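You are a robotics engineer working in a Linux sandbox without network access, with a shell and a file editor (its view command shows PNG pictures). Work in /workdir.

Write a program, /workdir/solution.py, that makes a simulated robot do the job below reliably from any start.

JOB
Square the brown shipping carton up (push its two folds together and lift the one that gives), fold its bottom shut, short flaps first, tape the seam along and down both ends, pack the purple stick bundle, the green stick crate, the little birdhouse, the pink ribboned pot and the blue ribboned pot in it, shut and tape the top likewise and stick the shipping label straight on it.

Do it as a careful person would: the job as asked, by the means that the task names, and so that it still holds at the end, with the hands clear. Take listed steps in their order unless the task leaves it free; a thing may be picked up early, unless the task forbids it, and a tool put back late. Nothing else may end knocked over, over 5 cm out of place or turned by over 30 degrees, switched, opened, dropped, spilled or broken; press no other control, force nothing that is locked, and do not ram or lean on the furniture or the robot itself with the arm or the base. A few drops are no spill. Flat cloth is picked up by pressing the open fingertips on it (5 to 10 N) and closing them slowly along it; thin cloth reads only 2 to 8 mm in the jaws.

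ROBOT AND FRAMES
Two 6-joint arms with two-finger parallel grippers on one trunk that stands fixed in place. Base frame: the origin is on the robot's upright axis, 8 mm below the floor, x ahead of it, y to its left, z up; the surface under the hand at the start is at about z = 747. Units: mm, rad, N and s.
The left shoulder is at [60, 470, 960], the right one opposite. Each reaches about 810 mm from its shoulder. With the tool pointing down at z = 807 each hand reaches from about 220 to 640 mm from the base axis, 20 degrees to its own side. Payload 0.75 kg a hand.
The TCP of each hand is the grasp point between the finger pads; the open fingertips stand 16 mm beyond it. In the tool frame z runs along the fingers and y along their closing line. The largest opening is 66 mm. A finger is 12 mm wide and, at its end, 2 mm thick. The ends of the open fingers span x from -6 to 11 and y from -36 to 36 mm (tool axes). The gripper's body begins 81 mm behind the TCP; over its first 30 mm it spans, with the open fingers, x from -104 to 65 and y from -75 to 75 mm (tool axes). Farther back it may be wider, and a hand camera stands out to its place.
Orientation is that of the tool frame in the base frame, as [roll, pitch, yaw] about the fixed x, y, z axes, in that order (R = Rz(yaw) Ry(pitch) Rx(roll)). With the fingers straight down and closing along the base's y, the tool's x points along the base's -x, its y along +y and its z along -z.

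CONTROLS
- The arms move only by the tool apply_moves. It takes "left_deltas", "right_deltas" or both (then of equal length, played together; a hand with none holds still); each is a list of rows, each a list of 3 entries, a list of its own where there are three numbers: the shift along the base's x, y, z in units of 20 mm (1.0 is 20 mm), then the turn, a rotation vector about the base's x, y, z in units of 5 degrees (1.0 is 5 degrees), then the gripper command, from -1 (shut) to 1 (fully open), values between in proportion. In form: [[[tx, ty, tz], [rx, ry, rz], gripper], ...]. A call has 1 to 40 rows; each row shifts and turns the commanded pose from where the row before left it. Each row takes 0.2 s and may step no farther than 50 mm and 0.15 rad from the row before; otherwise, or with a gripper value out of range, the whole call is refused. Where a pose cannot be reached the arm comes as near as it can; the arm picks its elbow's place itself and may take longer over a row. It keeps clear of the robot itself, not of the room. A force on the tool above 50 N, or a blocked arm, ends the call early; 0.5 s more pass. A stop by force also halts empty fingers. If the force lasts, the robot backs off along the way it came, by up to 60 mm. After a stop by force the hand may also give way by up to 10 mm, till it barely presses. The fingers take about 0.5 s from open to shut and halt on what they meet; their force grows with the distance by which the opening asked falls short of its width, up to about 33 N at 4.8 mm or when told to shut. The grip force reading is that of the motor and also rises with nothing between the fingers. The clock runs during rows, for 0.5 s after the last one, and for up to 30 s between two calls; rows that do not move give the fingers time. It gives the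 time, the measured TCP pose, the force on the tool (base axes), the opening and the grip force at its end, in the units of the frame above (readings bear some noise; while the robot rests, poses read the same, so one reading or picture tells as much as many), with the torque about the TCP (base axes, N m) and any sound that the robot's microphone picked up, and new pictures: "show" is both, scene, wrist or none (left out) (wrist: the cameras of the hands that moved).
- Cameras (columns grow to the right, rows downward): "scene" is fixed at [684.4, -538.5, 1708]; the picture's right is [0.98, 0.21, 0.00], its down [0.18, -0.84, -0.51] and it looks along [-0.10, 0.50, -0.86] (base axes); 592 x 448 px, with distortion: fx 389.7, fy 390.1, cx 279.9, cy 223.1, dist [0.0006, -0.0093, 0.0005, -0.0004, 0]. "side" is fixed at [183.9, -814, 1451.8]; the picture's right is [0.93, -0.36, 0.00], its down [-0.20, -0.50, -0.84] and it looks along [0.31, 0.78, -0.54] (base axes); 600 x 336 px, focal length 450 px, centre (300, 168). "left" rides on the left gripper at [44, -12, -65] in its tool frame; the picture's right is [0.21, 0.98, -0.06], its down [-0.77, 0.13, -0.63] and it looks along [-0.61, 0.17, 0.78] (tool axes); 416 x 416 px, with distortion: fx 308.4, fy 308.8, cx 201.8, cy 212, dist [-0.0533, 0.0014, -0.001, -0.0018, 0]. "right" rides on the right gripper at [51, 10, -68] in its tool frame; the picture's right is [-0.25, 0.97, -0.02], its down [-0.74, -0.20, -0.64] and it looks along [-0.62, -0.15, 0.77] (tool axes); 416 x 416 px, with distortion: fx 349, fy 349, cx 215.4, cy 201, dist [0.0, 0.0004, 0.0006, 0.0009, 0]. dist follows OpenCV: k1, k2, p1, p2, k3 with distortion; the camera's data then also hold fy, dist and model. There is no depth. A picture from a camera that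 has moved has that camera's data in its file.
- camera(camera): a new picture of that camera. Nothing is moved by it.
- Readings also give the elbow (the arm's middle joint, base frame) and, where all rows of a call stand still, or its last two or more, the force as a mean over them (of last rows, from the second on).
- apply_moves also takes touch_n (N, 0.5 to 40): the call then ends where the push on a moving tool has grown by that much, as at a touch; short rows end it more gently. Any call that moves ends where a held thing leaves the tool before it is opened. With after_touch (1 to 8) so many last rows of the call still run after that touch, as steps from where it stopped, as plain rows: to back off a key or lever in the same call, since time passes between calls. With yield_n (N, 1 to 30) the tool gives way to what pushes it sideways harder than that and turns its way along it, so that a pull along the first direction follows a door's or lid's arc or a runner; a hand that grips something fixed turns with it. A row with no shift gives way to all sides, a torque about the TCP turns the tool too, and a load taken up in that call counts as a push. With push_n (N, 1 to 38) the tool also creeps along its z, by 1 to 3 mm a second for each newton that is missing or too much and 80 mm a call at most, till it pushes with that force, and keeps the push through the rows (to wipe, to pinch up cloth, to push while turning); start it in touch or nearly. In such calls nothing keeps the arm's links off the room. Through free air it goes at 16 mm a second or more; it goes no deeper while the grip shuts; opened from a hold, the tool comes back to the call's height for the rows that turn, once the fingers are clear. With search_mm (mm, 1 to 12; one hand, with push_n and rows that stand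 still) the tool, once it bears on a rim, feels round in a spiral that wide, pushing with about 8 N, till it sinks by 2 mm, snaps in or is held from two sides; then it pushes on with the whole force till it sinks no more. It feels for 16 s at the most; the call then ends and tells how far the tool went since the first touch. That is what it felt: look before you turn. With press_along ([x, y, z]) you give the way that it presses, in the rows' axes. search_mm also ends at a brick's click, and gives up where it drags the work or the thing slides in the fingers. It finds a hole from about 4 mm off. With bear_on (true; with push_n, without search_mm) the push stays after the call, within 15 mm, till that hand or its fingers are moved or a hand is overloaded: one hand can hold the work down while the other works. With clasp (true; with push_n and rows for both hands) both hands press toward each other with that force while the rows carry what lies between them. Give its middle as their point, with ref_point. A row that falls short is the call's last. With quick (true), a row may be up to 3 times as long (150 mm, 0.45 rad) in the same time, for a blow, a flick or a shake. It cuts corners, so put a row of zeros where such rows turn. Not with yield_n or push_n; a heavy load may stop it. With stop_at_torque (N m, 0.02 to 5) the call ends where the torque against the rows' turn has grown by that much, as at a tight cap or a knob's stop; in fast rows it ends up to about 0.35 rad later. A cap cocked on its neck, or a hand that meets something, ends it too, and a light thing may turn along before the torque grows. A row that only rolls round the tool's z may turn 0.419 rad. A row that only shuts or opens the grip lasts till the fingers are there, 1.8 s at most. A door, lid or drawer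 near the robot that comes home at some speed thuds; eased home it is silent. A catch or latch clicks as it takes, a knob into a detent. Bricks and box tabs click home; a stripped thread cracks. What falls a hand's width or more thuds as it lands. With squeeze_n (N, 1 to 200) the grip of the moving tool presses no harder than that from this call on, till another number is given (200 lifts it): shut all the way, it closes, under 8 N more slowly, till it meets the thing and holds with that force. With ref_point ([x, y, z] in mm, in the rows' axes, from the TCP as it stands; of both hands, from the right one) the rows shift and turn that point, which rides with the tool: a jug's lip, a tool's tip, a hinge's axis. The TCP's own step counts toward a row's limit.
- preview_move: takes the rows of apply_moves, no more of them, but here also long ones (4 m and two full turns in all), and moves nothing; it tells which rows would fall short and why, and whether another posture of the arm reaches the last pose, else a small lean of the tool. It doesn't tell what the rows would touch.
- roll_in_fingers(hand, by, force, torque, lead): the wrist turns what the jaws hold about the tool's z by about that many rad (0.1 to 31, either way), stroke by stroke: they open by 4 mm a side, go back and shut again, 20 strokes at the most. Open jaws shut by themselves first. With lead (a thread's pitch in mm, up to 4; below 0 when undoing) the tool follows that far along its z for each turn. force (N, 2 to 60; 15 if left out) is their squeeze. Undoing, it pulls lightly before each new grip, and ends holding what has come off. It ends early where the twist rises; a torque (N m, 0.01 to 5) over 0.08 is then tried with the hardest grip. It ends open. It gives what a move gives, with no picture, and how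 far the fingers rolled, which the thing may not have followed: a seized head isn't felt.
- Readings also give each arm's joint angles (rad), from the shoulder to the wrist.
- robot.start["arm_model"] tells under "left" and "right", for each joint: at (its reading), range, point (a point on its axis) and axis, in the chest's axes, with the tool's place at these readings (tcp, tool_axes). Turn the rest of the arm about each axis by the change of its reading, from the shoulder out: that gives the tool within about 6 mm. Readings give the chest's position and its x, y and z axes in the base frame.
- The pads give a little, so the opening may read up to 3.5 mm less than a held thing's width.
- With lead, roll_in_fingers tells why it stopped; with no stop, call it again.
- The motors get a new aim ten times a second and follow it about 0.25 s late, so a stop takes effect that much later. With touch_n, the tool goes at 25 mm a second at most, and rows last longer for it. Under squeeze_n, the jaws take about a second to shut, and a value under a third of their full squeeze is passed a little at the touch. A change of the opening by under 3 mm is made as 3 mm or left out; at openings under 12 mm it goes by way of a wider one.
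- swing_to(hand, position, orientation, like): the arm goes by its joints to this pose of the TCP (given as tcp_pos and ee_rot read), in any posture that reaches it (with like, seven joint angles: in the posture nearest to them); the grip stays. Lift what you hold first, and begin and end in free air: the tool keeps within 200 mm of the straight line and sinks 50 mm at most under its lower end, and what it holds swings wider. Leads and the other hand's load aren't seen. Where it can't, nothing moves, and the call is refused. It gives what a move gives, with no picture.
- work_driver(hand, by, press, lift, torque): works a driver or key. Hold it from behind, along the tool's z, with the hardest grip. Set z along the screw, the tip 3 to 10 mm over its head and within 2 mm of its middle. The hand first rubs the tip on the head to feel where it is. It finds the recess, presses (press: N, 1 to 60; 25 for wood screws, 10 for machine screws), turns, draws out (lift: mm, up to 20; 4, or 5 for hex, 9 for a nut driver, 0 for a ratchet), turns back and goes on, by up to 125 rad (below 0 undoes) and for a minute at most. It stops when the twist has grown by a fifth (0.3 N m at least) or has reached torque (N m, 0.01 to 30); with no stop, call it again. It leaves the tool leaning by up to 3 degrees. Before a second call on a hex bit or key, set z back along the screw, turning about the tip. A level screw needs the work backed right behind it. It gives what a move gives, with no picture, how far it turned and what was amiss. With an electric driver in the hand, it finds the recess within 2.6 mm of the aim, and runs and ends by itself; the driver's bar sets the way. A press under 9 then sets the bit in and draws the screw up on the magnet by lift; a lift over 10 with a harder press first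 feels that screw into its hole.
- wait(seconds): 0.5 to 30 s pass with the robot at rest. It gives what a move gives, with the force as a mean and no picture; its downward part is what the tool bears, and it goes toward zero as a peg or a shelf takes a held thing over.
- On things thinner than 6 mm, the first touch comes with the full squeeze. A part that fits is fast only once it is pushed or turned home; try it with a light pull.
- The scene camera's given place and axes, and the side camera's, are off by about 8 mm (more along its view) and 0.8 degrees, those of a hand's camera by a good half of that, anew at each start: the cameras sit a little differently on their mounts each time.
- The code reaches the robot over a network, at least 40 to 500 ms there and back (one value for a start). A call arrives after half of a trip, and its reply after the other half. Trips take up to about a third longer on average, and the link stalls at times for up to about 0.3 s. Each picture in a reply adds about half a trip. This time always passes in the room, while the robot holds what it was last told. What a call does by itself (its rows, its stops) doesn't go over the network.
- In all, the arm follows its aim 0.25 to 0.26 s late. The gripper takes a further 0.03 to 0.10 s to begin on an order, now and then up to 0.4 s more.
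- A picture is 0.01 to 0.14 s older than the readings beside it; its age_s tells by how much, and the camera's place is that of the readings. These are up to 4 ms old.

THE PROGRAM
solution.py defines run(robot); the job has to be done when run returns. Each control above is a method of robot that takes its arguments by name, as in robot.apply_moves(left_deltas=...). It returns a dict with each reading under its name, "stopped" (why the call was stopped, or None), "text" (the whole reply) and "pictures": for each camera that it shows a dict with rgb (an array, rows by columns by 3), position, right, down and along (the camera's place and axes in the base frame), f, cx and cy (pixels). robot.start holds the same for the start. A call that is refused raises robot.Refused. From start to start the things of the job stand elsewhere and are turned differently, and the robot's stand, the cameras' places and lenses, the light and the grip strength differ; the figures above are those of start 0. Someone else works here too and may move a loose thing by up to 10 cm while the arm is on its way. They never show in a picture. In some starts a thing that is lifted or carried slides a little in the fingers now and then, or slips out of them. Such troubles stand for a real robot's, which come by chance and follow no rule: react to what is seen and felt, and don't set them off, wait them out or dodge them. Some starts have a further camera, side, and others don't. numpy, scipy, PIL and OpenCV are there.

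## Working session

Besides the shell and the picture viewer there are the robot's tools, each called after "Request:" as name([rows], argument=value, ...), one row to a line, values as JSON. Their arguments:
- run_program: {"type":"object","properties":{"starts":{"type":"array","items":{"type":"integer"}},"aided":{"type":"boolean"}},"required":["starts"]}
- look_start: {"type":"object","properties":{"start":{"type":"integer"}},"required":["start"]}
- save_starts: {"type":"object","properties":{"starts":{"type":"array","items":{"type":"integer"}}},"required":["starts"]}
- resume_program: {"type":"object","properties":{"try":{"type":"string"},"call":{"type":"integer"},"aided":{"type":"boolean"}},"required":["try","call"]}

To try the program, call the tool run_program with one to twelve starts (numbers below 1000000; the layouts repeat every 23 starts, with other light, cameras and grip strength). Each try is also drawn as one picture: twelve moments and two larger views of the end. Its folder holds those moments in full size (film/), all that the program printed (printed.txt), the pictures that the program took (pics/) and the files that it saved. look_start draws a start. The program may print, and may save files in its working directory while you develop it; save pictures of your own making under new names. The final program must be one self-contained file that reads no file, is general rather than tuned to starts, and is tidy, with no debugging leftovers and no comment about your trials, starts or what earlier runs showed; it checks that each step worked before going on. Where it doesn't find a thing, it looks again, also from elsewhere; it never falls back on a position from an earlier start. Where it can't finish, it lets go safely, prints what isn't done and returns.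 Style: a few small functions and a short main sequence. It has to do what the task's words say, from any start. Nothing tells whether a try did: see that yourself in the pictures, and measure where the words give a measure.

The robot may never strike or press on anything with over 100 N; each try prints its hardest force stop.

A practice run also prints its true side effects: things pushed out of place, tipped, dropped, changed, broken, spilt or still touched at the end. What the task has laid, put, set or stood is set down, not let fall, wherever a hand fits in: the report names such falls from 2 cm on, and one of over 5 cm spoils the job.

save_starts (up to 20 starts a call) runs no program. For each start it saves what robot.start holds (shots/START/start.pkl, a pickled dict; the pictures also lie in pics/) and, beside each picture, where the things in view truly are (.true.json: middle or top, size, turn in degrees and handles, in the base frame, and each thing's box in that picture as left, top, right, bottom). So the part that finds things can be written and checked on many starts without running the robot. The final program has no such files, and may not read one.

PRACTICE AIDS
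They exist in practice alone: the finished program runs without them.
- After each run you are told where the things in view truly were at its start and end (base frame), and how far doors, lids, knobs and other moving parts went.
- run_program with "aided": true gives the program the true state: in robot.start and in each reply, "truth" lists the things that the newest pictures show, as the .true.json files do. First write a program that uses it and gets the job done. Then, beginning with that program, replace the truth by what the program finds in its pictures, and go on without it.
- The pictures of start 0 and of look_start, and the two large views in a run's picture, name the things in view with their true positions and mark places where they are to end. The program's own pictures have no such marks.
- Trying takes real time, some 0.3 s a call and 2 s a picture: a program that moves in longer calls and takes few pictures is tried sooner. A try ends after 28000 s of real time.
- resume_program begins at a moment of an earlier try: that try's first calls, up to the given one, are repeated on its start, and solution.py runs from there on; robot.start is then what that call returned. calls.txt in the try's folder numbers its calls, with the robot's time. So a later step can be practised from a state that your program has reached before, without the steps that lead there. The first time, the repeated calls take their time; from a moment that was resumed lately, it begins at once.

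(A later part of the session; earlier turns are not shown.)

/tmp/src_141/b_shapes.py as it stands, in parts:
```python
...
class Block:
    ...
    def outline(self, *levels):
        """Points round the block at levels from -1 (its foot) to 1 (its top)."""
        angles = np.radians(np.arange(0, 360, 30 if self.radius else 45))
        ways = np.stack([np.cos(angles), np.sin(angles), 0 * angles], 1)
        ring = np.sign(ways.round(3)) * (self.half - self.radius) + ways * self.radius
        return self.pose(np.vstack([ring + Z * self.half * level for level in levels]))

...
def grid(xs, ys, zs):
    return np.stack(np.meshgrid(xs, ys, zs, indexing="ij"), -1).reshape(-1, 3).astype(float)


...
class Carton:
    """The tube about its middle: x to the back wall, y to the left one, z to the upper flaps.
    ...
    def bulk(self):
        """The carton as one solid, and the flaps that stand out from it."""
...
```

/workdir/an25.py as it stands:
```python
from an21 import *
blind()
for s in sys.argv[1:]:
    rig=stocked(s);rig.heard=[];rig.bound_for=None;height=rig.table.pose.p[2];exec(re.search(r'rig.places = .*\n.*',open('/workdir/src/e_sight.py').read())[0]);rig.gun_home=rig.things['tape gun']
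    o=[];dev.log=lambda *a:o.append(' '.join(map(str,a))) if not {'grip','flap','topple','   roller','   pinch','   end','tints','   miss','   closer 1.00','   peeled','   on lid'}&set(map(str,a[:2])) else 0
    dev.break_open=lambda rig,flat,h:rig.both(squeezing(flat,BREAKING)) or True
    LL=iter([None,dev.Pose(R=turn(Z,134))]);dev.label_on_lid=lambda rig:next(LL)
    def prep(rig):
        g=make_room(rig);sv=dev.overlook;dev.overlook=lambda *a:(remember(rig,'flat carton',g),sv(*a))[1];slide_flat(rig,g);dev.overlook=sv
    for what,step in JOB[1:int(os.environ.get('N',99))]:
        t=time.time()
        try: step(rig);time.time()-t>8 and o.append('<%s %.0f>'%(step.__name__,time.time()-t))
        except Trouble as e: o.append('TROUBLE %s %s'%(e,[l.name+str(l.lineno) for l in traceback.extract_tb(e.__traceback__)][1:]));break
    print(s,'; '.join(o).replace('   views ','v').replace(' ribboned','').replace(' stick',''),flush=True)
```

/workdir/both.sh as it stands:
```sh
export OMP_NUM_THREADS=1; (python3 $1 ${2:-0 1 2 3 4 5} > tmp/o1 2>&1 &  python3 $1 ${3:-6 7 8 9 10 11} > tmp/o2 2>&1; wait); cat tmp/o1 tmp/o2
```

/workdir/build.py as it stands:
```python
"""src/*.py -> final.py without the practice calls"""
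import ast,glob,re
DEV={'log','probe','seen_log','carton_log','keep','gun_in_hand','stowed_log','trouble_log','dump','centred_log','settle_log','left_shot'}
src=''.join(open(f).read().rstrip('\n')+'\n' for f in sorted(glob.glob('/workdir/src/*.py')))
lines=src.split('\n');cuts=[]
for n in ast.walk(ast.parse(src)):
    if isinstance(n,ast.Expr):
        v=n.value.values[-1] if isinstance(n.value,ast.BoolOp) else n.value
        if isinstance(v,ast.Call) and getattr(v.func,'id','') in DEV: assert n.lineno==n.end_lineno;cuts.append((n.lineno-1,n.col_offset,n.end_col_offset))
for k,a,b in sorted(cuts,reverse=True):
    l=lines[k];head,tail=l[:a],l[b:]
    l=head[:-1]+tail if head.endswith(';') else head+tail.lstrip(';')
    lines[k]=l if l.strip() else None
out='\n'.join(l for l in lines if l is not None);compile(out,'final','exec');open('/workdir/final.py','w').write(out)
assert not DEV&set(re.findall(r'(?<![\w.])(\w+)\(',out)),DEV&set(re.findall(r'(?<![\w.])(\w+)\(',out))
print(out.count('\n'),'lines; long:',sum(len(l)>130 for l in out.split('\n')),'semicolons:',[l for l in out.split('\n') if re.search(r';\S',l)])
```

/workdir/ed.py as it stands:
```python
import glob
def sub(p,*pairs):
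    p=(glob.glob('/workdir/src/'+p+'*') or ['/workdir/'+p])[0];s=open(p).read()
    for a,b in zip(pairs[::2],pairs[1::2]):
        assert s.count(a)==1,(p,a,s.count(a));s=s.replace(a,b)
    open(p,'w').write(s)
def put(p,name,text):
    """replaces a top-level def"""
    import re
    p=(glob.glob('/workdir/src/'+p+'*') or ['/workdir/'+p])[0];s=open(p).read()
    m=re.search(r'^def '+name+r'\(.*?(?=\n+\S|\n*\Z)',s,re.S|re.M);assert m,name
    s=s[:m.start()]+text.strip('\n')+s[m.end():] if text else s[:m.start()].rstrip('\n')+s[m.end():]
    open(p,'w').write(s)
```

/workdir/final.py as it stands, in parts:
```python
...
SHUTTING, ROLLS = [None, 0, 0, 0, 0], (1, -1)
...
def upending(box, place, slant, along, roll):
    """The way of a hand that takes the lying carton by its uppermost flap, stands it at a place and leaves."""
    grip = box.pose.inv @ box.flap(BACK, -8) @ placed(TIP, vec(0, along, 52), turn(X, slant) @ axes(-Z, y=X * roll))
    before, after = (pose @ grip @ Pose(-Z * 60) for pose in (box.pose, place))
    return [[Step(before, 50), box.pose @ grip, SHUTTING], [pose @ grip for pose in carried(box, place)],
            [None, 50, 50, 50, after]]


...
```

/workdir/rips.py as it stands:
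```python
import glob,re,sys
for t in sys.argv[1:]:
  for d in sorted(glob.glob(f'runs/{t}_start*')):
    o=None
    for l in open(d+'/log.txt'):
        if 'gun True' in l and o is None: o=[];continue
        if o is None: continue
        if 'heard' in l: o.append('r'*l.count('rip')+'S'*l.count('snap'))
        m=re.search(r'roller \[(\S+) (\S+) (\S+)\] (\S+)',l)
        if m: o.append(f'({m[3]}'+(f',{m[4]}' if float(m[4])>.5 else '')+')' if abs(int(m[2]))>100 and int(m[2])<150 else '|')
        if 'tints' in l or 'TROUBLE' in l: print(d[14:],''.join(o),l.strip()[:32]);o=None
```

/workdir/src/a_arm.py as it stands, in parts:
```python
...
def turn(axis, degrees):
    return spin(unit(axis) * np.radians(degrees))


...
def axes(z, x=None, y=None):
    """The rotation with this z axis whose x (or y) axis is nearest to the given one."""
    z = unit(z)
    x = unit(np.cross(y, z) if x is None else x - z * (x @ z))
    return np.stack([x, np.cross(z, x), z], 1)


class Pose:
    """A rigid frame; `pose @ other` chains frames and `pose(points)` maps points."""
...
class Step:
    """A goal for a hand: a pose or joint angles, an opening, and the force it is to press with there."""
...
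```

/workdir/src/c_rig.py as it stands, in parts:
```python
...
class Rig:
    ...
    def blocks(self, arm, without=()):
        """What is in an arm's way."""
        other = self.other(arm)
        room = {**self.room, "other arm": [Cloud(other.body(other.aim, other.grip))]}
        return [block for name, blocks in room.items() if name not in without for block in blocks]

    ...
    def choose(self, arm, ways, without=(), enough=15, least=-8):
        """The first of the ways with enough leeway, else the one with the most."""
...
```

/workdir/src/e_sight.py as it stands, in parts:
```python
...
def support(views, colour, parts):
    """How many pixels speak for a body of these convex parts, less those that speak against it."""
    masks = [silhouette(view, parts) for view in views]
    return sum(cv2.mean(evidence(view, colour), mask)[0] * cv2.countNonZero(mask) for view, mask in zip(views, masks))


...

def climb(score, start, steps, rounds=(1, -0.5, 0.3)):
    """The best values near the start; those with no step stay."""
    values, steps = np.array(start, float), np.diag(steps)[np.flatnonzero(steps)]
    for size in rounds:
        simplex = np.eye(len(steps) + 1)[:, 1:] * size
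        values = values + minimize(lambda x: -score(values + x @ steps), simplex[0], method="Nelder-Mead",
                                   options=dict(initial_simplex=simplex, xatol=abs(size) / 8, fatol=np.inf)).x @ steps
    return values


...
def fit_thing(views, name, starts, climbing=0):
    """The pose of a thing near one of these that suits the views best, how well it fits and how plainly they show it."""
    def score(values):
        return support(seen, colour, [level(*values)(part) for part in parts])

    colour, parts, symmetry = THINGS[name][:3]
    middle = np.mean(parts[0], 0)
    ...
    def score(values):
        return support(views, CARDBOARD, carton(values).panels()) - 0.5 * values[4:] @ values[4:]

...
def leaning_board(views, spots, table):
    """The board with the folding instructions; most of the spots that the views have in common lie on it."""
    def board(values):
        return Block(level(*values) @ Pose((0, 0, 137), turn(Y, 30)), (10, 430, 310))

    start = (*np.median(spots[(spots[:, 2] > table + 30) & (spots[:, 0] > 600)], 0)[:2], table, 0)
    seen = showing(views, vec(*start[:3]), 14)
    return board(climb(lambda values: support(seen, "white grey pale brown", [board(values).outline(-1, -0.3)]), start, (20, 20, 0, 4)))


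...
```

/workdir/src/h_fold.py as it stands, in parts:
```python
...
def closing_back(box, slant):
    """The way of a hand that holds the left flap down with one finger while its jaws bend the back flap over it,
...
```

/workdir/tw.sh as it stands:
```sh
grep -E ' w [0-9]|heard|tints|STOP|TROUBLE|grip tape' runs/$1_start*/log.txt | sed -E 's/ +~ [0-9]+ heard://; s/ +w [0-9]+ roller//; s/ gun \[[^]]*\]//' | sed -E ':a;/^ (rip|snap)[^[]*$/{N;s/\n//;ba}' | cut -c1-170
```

Request:
resume_program(try="147_start70", call=373, aided=true)

```text
start 70: the program ran to its end; ended at 1200 s after 187 calls; force stops 0; side effects: none; picture: runs/148_start70/film.png
truly, at the start (base frame, mm): brown shipping carton middle [472.0, 12.0, 752.0], turned -94.0 degrees; purple stick bundle middle [374.0, 332.0, 762.0], turned -7.0 degrees; brown shipping carton inside top [427.0, 15.0, 838.0], turned -94.0 degrees; green stick crate middle [583.0, 216.0, 766.0], turned -88.0 degrees; little birdhouse middle [483.0, 340.0, 781.0], turned -154.0 degrees; pink ribboned pot middle [639.0, 305.0, 780.0], turned -94.0 degrees; blue ribboned pot middle [352.0, 230.0, 780.0], turned 84.0 degrees; shipping label middle [643.0, -416.0, 825.0], turned -94.0 degrees; brown shipping carton back bottom flap middle [367.0, -151.0, 761.0], turned to 0.0 degrees (shut 90.0, open 0.0); brown shipping carton front bottom flap middle [378.0, 18.0, 752.0], turned to 0.0 degrees (shut 90.0, open 0.0); brown shipping carton left bottom flap middle [385.0, 53.0, 759.0], turned to 0.0 degrees (shut 90.0, open 0.0); brown shipping carton back wall middle [460.0, -157.0, 761.0], turned to 178.0 degrees (shut 90.0, open 0.0); brown shipping carton left wall middle [474.0, 47.0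, 759.0], turned to 2.0 degrees (shut 90.0, open 0.0); brown shipping carton back top flap middle [554.0, -164.0, 761.0], turned to 0.0 degrees (shut 90.0, open 0.0); brown shipping carton front top flap middle [566.0, 6.0, 752.0], turned to 0.0 degrees (shut 90.0, open 0.0); brown shipping carton left top flap middle [564.0, 41.0, 759.0], turned to 0.0 degrees (shut 90.0, open 0.0)
truly, at the end (base frame, mm): brown shipping carton middle [334.0, -92.0, 886.0], turned -48.0 degrees; purple stick bundle middle [374.0, 332.0, 762.0], turned -7.0 degrees; brown shipping carton inside top [398.0, -34.0, 931.0], turned -48.0 degrees; green stick crate middle [583.0, 216.0, 766.0], turned -88.0 degrees; little birdhouse middle [483.0, 340.0, 781.0], turned -154.0 degrees; pink ribboned pot middle [639.0, 305.0, 780.0], turned -94.0 degrees; blue ribboned pot middle [352.0, 230.0, 780.0], turned 84.0 degrees; shipping label middle [643.0, -416.0, 825.0], turned -94.0 degrees; brown shipping carton left bottom flap middle [346.0, 23.0, 933.0], turned to 90.0 degrees (shut 90.0, open 0.0); brown shipping carton front bottom flap middle [366.0, -63.0, 937.0], turned to 90.2 degrees (shut 90.0, open 0.0); brown shipping carton right bottom flap middle [452.0, -93.0, 933.0], turned to 90.0 degrees (shut 90.0, open 0.0); brown shipping carton left wall middle [318.0, 55.0, 886.0], turned to 88.9 degrees (shut 90.0, open 0.0); brown shipping carton back bottom flap middle [433.0, -7.0, 937.0], turned to 90.3 degrees (shut 90.0, open 0.0); brown shipping carton right wall middle [481.0, -126.0, 886.0], turned to 88.9 degrees (shut 90.0, open 0.0); brown shipping carton back wall middle [465.0, 22.0, 886.0], turned to 91.1 degrees (shut 90.0, open 0.0); brown shipping carton left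 top flap middle [318.0, 55.0, 796.0], turned to 0.0 degrees (shut 90.0, open 0.0)
truly, parts that move: brown shipping carton back bottom flap turns from 90 (shut) to 0 (open) degrees: 0 at the start, 0 to 90.3 on the way, 90.3 at the end; brown shipping carton front bottom flap turns from 90 (shut) to 0 (open) degrees: 0 at the start, 0 to 90.3 on the way, 90.2 at the end; brown shipping carton left bottom flap turns from 90 (shut) to 0 (open) degrees: 0 at the start, 0 to 90 on the way, 90 at the end; brown shipping carton back wall turns from 90 (shut) to 0 (open) degrees: 178 at the start, 90.9 to 178 on the way, 91.1 at the end; brown shipping carton left wall turns from 90 (shut) to 0 (open) degrees: 2 at the start, 2 to 89.1 on the way, 88.9 at the end; brown shipping carton back top flap turns from 90 (shut) to 0 (open) degrees: 0 at the start, -0.4 to 1.4 on the way, 0.1 at the end; brown shipping carton front top flap turns from 90 (shut) to 0 (open) degrees: 0 at the start, 0 to 1.4 on the way, 1.4 at the end; brown shipping carton left top flap turns from 90 (shut) to 0 (open) degrees: 0 at the start, 0 to 0 on the way, 0 at the end
```

```bash
cd /workdir && sh tw.sh 148 | sed -E 's/\[[^]]*\] dip/dip/; s/ W [0-9. ]*true//' | tr '\n' ';'; echo; grep "sag\|true roller" runs/148_start70/log.txt; python3 rips.py 148; python3 build.py; awk 'length>130' final.py
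```

```text
381 grip tape gun right 21.7; dip -1 sw 0 [3 -185 31]; dip -1 sw 0 [2 -174 -43]; dip -1 sw -0 [1 -148 -43]; rip dip -2 sw 5 [1 -138 -54]; dip -1 sw 7 [0 -137 -47]; rip dip -2 sw 7 [3 -138 -5]; dip -1 sw 7 [1 -138 10]; dip -2 sw 3 [3 -126 28]; dip -2 sw 1 [2 -105 25]; dip -1 sw -0 [1 -102 14]; rip dip -3 sw -2 [3 -102 12]; rip, rip, rip dip -2 sw -3 [-3 -31 13]; rip, rip dip -2 sw -2 [-1 35 13]; rip, rip, rip dip -1 sw 0 [-3 80 13]; rip dip -2 sw 3 [-5 110 13]; dip -1 sw 0 [-7 136 3]; dip -1 sw 0 [-7 151 5]; dip -1 sw 0 [-4 143 -7]; rip dip -2 sw -6 [0 134 -25]; rip dip -2 sw -11 [2 137 -55]; dip -2 sw -12 [-2 178 -51]; dip -2 sw -11 [-1 185 17]; snap dip -2 sw -11 [-1 192 82];480 grip tape gun right 21.7; rip rip rip rip, rip, rip rip, rip rip, rip rip rip snaptints [23 23 22 24 23 23 25];
   true roller [7 -186 33]
   sag -4 0.90
   true roller [8 -184 30]
   sag -5 0.93
1995 lines; long: 8 semicolons: []
    ways = ([Step(Pose(place, axes(target - place, y=-X) @ turn(Z, 180 + arm.side * (roll + more))) @ arm.camera.mount.inv, arm.idle_grip)]
COLOURS = {"grey": (0, 0), "table": (-0.22, 0.13), "pale": (0.05, -0.15), "brown": (0.2, -0.3), "purple": (0.6, 0.75), "green": (-0.42, -0.7),
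    "flat carton": Thing("brown or pale", [np.vstack([grid(span, (cut - 289.5, -50), (1, 13)), grid(span, (119.5 - cut,), (1, 7))])
    return board(climb(lambda values: support(seen, "white grey pale brown", [board(values).outline(-1, -0.3)]), start, (20, 20, 0, 4)))
    take, carry, leave = way = rig.choose(left, (upending(box, place, *style) for style in product((-15, -30, 0, -45), (60, 30), ROLLS)),
    fork, shut_back = back = rig.choose(left, (closing_back(box, slant) for slant in (58, 64, 52, 68, 48)), ("carton", "other arm"), 22)
    blocks = rig.blocks(rig.left, ("flat carton", "other arm", *before)) + Carton(rig.places.upright, 0, [SPREAD - 12] * 4, SHUT).bulk()
    return rig.choose(arm, (way(*style) for style in product((0, 15, 30), ROLLS)), ("flat carton", "carton", "table", "other arm"))Traceback (most recent call last):
  File "/workdir/rips.py", line 10, in <module>
    if m: o.append(f'({m[3]}'+(f',{m[4]}' if float(m[4])>.5 else '')+')' if abs(int(m[2]))>100 and int(m[2])<150 else '|')
                                             ~~~~~^^^^^^
ValueError: could not convert string to float: 'gun'
```

```bash
cd /workdir && python3 - <<'E'
from ed import *
sub('d_','''    ways = ([Step(Pose(place, axes(target - place, y=-X) @ turn(Z, 180 + arm.side * (roll + more))) @ arm.camera.mount.inv, arm.idle_grip)]
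            for place in places for more in sorted(range(-150, 181, 30), key=abs))
    try:
        way = rig.choose(arm, ways, enough=20, least=12)
''','''    eyes = (Pose(place, axes(target - place, y=-X) @ turn(Z, 180 + arm.side * (roll + more)))
            for place in places for more in sorted(range(-150, 181, 30), key=abs))
    try:
        way = rig.choose(arm, ([Step(eye @ arm.camera.mount.inv, arm.idle_grip)] for eye in eyes), enough=20, least=12)
''')
sub('e_',''' "purple": (0.6, 0.75), "green": (-0.42, -0.7),
           "pink"''','''
           "purple": (0.6, 0.75), "green": (-0.42, -0.7), "pink"''',
'''    "flat carton": Thing("brown or pale", [np.vstack([grid(span, (cut - 289.5, -50), (1, 13)), grid(span, (119.5 - cut,), (1, 7))])
                                   for span, cut in (((-47, 47), 0), ((-134, 134), 4))], 180,
''','''    "flat carton": Thing("brown or pale",
                         [np.vstack([grid(span, (cut - 289.5, -50), (1, 13)), grid(span, (119.5 - cut,), (1, 7))])
                          for span, cut in (((-47, 47), 0), ((-134, 134), 4))], 180,
''',
'''    start = (*np.median(spots[(spots[:, 2] > table + 30)''','''    def score(values):
        return support(seen, "white grey pale brown", [board(values).outline(-1, -0.3)])

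    start = (*np.median(spots[(spots[:, 2] > table + 30)''',
'''climb(lambda values: support(seen, "white grey pale brown", [board(values).outline(-1, -0.3)]), start''','climb(score, start')
sub('h_','''    fork, shut_back = back = rig.choose(left, (closing_back(box, slant) for slant in (58, 64, 52, 68, 48)), ("carton", "other arm"), 22)''',
'''    fork, shut_back = back = rig.choose(left, (closing_back(box, slant) for slant in (58, 64, 52, 68, 48)),
                                        ("carton", "other arm"), 22)''')
sub('l_','''    blocks = rig.blocks(rig.left, ("flat carton", "other arm", *before)) + Carton(rig.places.upright, 0, [SPREAD - 12] * 4, SHUT).bulk()''',
'''    blocks = rig.blocks(rig.left, ("flat carton", "other arm", *before))
    blocks += Carton(rig.places.upright, 0, [SPREAD - 12] * 4, SHUT).bulk()''',
'''    return rig.choose(arm, (way(*style) for style in product((0, 15, 30), ROLLS)), ("flat carton",''',
'''    ways = (way(*style) for style in product((0, 15, 30), ROLLS))
    return rig.choose(arm, ways, ("flat carton",''')
E
grep -n -A1 "take, carry, leave = way" src/g_square.py; cat src/j_pack.py src/k_label.py
```

```text
129:    take, carry, leave = way = rig.choose(left, (upending(box, place, *style) for style in product((-15, -30, 0, -45), (60, 30), ROLLS)),
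130-                                          ["carton"], 10)


# ---------------------------------------------------------------- packing

Berth = namedtuple("Berth", "arm tilt pose room points")
FLOOR = -RIM + CARD / 2


def berths(rig, box, name, gone):
    """Where in the carton a good could be set down, by which arm and with which tilt of the hand."""
    block, found = THINGS[name].blocks[0], []
    spots = grid(np.linspace(-48, 48, 9), np.linspace(-84, 84, 15), (FLOOR,))
    lining = box.but(pose=Pose()).lining()
    for arm, tilt in product(rig.arms, TILTS):
        leeway = access(rig, arm, name, rig.things[name], tilt, rig.blocks(arm, (name, "other arm", *gone))) + 7
        grip = holding(name, tilt)
        shape = np.vstack([block.outline(-0.5), grip(hand_points(2 * block.half[1] + 12))])
        lowest = shape[np.argsort(shape[:, 2])[:70]]
        for R in [turn(Z, yaw) for yaw in range(0, 360, 15)] if leeway > 2 else ():
            wrists = box.pose(spots + R @ grip(-Z * HAND)) + Z * 100 - arm.mount
            room = np.minimum((REACH - np.linalg.norm(wrists, axis=1)) * 0.7, leeway)
            room = np.minimum(room, clearance(spots[:, None] + shape @ R.T, lining))
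            found += [Berth(arm, tilt, Pose(spots[k], R), room[k], spots[k] + lowest @ R.T)
                      for k in np.flatnonzero(room > 2)]
    return found


def lowering(box, name, berth):
    """The way of a hand down into the carton with a good."""
    down = box.pose @ berth.pose @ holding(name, berth.tilt)
    return [down + Z * 185 + 40 * unit((berth.arm.mount - down.p) * (X + Y)), down + Z * 100, down]


def arranged(box, options, placed_last, gap, chance):
    """A berth for each good in turn such that all keep this gap, or None."""
    left = {}
    for name, spots in options.items():
        room = clearance(np.array([spot.points for spot in spots]), placed_last) if placed_last else [gap] * len(spots)
        left[name] = [spot for spot, space in zip(spots, room) if min(space, spot.room) >= gap]
        if not left[name]:
            return None
    if not left:
        return {}
    name = next(iter(left))
    spots = left.pop(name)
    for k in chance.permutation(len(spots))[:3 + len(left)]:
        rest = arranged(box, left, solids(name, spots[k].pose), gap, chance)
        if rest is not None and spots[k].arm.trace(lowering(box, name, spots[k]))[0] > 0:
            return {name: spots[k], **rest}
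    return None


def stowage(rig, box):
    """The roomiest berths for the goods on the table, beside those that are packed."""
    names = [name for name in GOODS if name not in rig.packed]
    options = {name: berths(rig, box, name, names[:k]) for k, name in enumerate(names)}
    packed = [block for item in rig.packed.items() for block in solids(*item)]
    for gap in np.arange(12, 1, -0.5) if all(options.values()) else ():
        plan = arranged(box, options, packed, gap, np.random.default_rng(int(2 * gap)))
        if plan is not None:
            log('stowage',gap,*[f'{b.arm.name[0]}{b.tilt}{ints([*b.pose.p[:2],b.pose.yaw])}{b.arm.trace(lowering(box,n,b))[0]:.2f}' for n,b in plan.items()])
            return plan
    raise Trouble("the goods find no room in the carton")


def stow(rig, name, berth):
    arm = berth.arm
    pick_up(rig, arm, name, holds(name, berth.tilt))
    hoist(rig, arm)
    above, mouth, down = lowering(rig.carton, name, berth)
    rig.travel({arm: [above, mouth, down]})
    clear = arm.aim
    rig.go(arm, mouth)
    rig.settle(arm)
    rig.go(arm, down + Z * 15, speed=80)
    rig.packed[name] = rig.carton.pose.inv @ lower(rig, arm, down, 12)
    rig.go(arm, mouth, clear, speed=80);stowed_log(rig,arm,name)


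def spread_flaps(rig):
    """Bends the flaps outward, out of the hands' way."""
    for sides, slants in (((LEFT, RIGHT), SLANTS), ((BACK, FRONT), (38, 45))):
        if rig.carton.upper[list(sides)].max() > SPREAD + 15:
            bend_flaps(rig, sides, spreading, slants, SPREAD)


def pack(rig):
    spread_flaps(rig)
    for name in GOODS:
        if name not in rig.packed:
            see(rig, name)
    for name, berth in stowage(rig, rig.carton).items():
        park(rig, rig.other(berth.arm))
        stow(rig, name, berth)
        see_carton(rig, rig.carton, rig.arms)


# ---------------------------------------------------------------- the label

PEELING = [(-5, 0, 8), (-20, 0, 20), (-45, 0, 40), (-70, 0, 120)]
LAYING = [(14, 0, 90), (14, 0, 55), (7, 0, 35), (3, 0, 20), (1, 0, 7)]
LEAVING = [(-28, 0, 12), (-28, 0, 60)]


def label_spot(rig):
    return rig.carton.pose @ level(-44, 0, LID, 90)


def label_hold(pitch, skew):
    """A hand that pinches the label's free end, about its middle; x leads to the other end."""
    return placed(TIP, vec(-39, 0, (pitch - 20) / 8), turn(Y, pitch) @ turn(Z, skew) @ axes(X, x=Y))


def dab(rig, spot, along, slants):
    """Presses the left fingertips on the label; returns the way off it."""
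    way = rig.choose(rig.left, (pressing(spot(X * along), 40, 8, spot.yaw, *style) for style in product(slants, ROLLS)),
                     ("carton", "other arm"))
    rig.travel({rig.left: way})
    rig.go(rig.left, way[0], speed=50)
    return way[1]


def laying(spot, hold):
    """The ways to a spot and off it of a hand with this hold on the label; it comes in flat."""
    flat = label_hold(20, np.degrees(np.arcsin(hold.R[1, 2])))
    return [[spot @ (flat + shift) for shift in shifts] for shifts in (LAYING, LEAVING)]


def peel_label(rig):
    right = rig.right
    grips = [label_hold(*style) for style in product((20, 27, 33, 38), (-12, -25))]
    pick_up(rig, right, "label", grips, PEELING)
    feeder = remember(rig, "label", rig.things["label"])
    right.cargo = right.hold.inv(grid((-39, 56), (-38, 38), (-40, 10)))
    rig.go(right, [right.goal + feeder.R @ shift for shift in PEELING], speed=40);log('   peeled',right.width,ints(np.degrees(np.arcsin(right.hold.R[1:,2]))))


def lay_label(rig):
    """Lays the label along the front flap with the right hand and presses it down with the left; returns its pose."""
    left, right = rig.arms
    park(rig, left)
    peel_label(rig)
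    spot = label_spot(rig)
    lay, leave = laying(spot, right.hold)
    rig.travel({right: [lay, leave]})
    rig.go(right, lay, speed=40);probe(rig,'laid')
    right.unload()
    rig.go(left, dab(rig, spot, 38, (30, 15)))
    lift = dab(rig, spot, 3, (30, 15))
    rig.go(right, Step(right.goal + Z * 3, 9), None, None, leave, speed=30)
    park(rig, right)
    rig.go(left, lift)
    return spot


def label_on_lid(rig):
    """The pose in which the label is seen on the front flap, or None."""
    flap = label_spot(rig)
    label, fit = locate(view_carton(rig, rig.carton, rig.arms), "label", flap, Block(flap, (240, 120, 50)));seen_log(rig,'label',label,fit);log('   on lid',ints((flap.inv@label).p),(flap.inv@label).yaw)
    park(rig, *rig.arms)
    return label if fit > 0.6 else None


def stick_label(rig):
    """Sticks the label on, unless it is there, presses its free end down and makes sure that it lies straight."""
    rig.go(rig.left, dab(rig, label_on_lid(rig) or lay_label(rig), -38, (45, 55, 30)))
    label = label_on_lid(rig)
    expect(label, "the label is not on the carton")
    expect(abs((label_spot(rig).inv @ label).yaw) < 10, "the label is not straight")
```

```bash
cd /workdir && awk 'length>130 {print FILENAME": "FNR": "$0}' src/*.py && wc -l src/*.py && sed -n 110,150p src/g_square.py
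```

```text
src/d_camera.py: 125:     misses(x, used);log('cal',used.sum(),len(used),'%.2f'%np.median(np.abs(misses(x,used))),*[np.degrees(a.offsets) for a in arms])
src/e_sight.py: 235:     box, fit = max((fit_carton(views, one, loose) for one in (guess, *others)), key=lambda option: option[1]);carton_log(rig,guess,box,fit,views)
src/e_sight.py: 244:     views = [snap(rig, arm) for arm in ways];carton_log(rig,rig.carton,rig.carton,likeness(views, CARDBOARD, rig.carton.panels()),views,'near')
src/f_carry.py: 88:         pose, fit = glance([snap(rig, arm)], name, rig.things[name]);log('   closer %.2f'%fit,(pose.p-rig.things[name].p)@arm.pose.R[:,:2])
src/g_square.py: 58:             rig.both(squeezing(flat, [row], 0, lifts), speed=30);log('  F',*[round(np.linalg.norm(rig.robot.last[a.name+'_contact_force'])) for a in rig.arms])
src/g_square.py: 129:     take, carry, leave = way = rig.choose(left, (upending(box, place, *style) for style in product((-15, -30, 0, -45), (60, 30), ROLLS)),
src/i_tape.py: 81:         log('   roller',ints(rig.carton.pose.inv(rig.right.pose(rig.right.contact))-Z*LID),'%.1f'%(rig.right.width-rig.right.gripped_width))
src/i_tape.py: 112:     lead_gun(rig, down[-1]);log('   roller',ints(rig.carton.pose.inv(rig.right.pose(rig.right.contact))-Z*LID),'%.1f'%(rig.right.width-rig.right.gripped_width))
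src/j_pack.py: 61:             log('stowage',gap,*[f'{b.arm.name[0]}{b.tilt}{ints([*b.pose.p[:2],b.pose.yaw])}{b.arm.trace(lowering(box,n,b))[0]:.2f}' for n,b in plan.items()])
src/k_label.py: 40:     rig.go(right, [right.goal + feeder.R @ shift for shift in PEELING], speed=40);log('   peeled',right.width,ints(np.degrees(np.arcsin(right.hold.R[1:,2]))))
src/k_label.py: 64:     label, fit = locate(view_carton(rig, rig.carton, rig.arms), "label", flap, Block(flap, (240, 120, 50)));seen_log(rig,'label',label,fit);log('   on lid',ints((flap.inv@label).p),(flap.inv@label).yaw)
src/l_clear.py: 95:     flat = rig.flat_place = min((level(x, y, rig.table.pose.p[2], yaw) for x, y, yaw in SQUARING_SPOTS), key=bother);log('flat to',ints(flat.p),round(flat.yaw))
  298 src/a_arm.py
  114 src/b_shapes.py
  176 src/c_rig.py
  149 src/d_camera.py
  295 src/e_sight.py
  154 src/f_carry.py
  174 src/g_square.py
  146 src/h_fold.py
  125 src/i_tape.py
   95 src/j_pack.py
   74 src/k_label.py
  137 src/l_clear.py
   72 src/m_main.py
 2009 total

def carry_carton(rig, arm, way, end):
    expect(arm.width > 1, "the fingers missed the carton's flap")
    arm.held, rig.bound_for = "carton", end
    rig.go(arm, way, speed=70, rate=25)
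    arm.held, rig.carton, rig.room["carton"] = None, end, end.bulk()


def place_for(rig, box):
    return rig.places.upright if box.lower.any() else rig.places.upturned


def stand_up(rig, leaving=()):
    """Stands the lying carton at its place; the right hand, if it holds it, leaves by this way."""
    left, right = rig.arms
    box = rig.carton
    if box.pose.R[2, 2] > 0.5:
        return
    place = place_for(rig, box)
    take, carry, leave = way = rig.choose(left, (upending(box, place, *style) for style in product((-15, -30, 0, -45), (60, 30), ROLLS)),
                                          ["carton"], 10)
    reach_carton(rig, {left: way})
    rig.go(left, take, speed=60);log(rig.robot.n,'flap',left.width)
    rig.go(right, leaving, speed=50)
    park(rig, right)
    carry_carton(rig, left, carry, box.but(pose=place, shear=box.shear / 2))
    rig.go(left, leave, speed=70)
    see_carton(rig, rig.carton, rig.arms, (box.shear != 0, 1, 1, 1, 1))


def toppling(box, place, pitch):
    """The way of a hand that takes the upturned carton by the end of a flap it stands on, lays it down and leaves."""
    grip = placed(TIP, vec(-HALF_WIDTH, -91, 24 - FLAP_END), turn(X, -pitch) @ axes(Y, y=-X))
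    return [[Step(box.pose @ (grip + vec(0, -55, 110)), 30), box.pose @ (grip + -Y * 50)],
            [Step(box.pose @ grip, None, box.pose.R @ Y * 3), SHUTTING, box.pose @ grip],
            [pose @ grip for pose in carried(box, place)],
            [Step(place @ (grip + -X * 6), 16), None, None, place @ (grip + vec(-6, -65, 15))]]


def lying_down(rig):
    """The carton on its side, open toward the robot, and its pose there as seen from its other end."""
```

```bash
cd /workdir && python3 - <<'E'
from ed import *
sub('g_','''    take, carry, leave = way = rig.choose(left, (upending(box, place, *style) for style in product((-15, -30, 0, -45), (60, 30), ROLLS)),
                                          ["carton"], 10)
''','''    styles = product((-15, -30, 0, -45), (60, 30), ROLLS)
    take, carry, leave = way = rig.choose(left, (upending(box, place, *style) for style in styles), ["carton"], 10)
''')
E
python3 build.py && wc -l final.py && awk 'length>130' final.py | wc -l; (sh both.sh an25.py "0 1 2 3 4 5 6 7 8 9 10 11" "12 13 14 15 16 17 18 19 20 21 22" >/dev/null; grep -ho "TROUBLE.*\|Error.*" tmp/o1 tmp/o2; tail -n 3 tmp/o1)
```

```text
2002 lines; long: 0 semicolons: []
2002 final.py
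0
9 flat to [430 -40 737] 0; aside purple bundle right [648 -132] to [665 -178] 0; aside green crate left [444 120] to [444 188] 0; aside pink pot left [344 117] to [308 174] 0; <make_room 8>; back [0 0] 0; stowage 5.5 r-30[24 60 45]0.30 l-30[-24 -36 -150]0.04 l-42[24 -84 -75]0.11 l-30[48 12 -30]0.21 l-30[-48 60 165]0.17; <pack 18>; back [0 0] 0
10 flat to [465 40 747] -12; back [9 -36] 0; stowage 4.5 l-30[24 -48 -60]0.09 l-15[-24 60 150]0.17 l-15[48 36 -15]0.24 l-42[-12 -84 -105]0.17 l-30[-48 0 -150]0.25; <pack 18>; back [0 0] 0
11 flat to [465 120 740] 0; aside tape gun right [435 -253] to [435 -333] 0; back [126 46] 10; stowage 5.5 l-15[-12 0 -150]0.12 l-30[24 -48 -60]0.08 l15[0 84 -75]0.17 l-15[-48 48 -165]0.28 l-42[-24 -84 -105]0.14; <pack 19>; back [17 -17] 0
```

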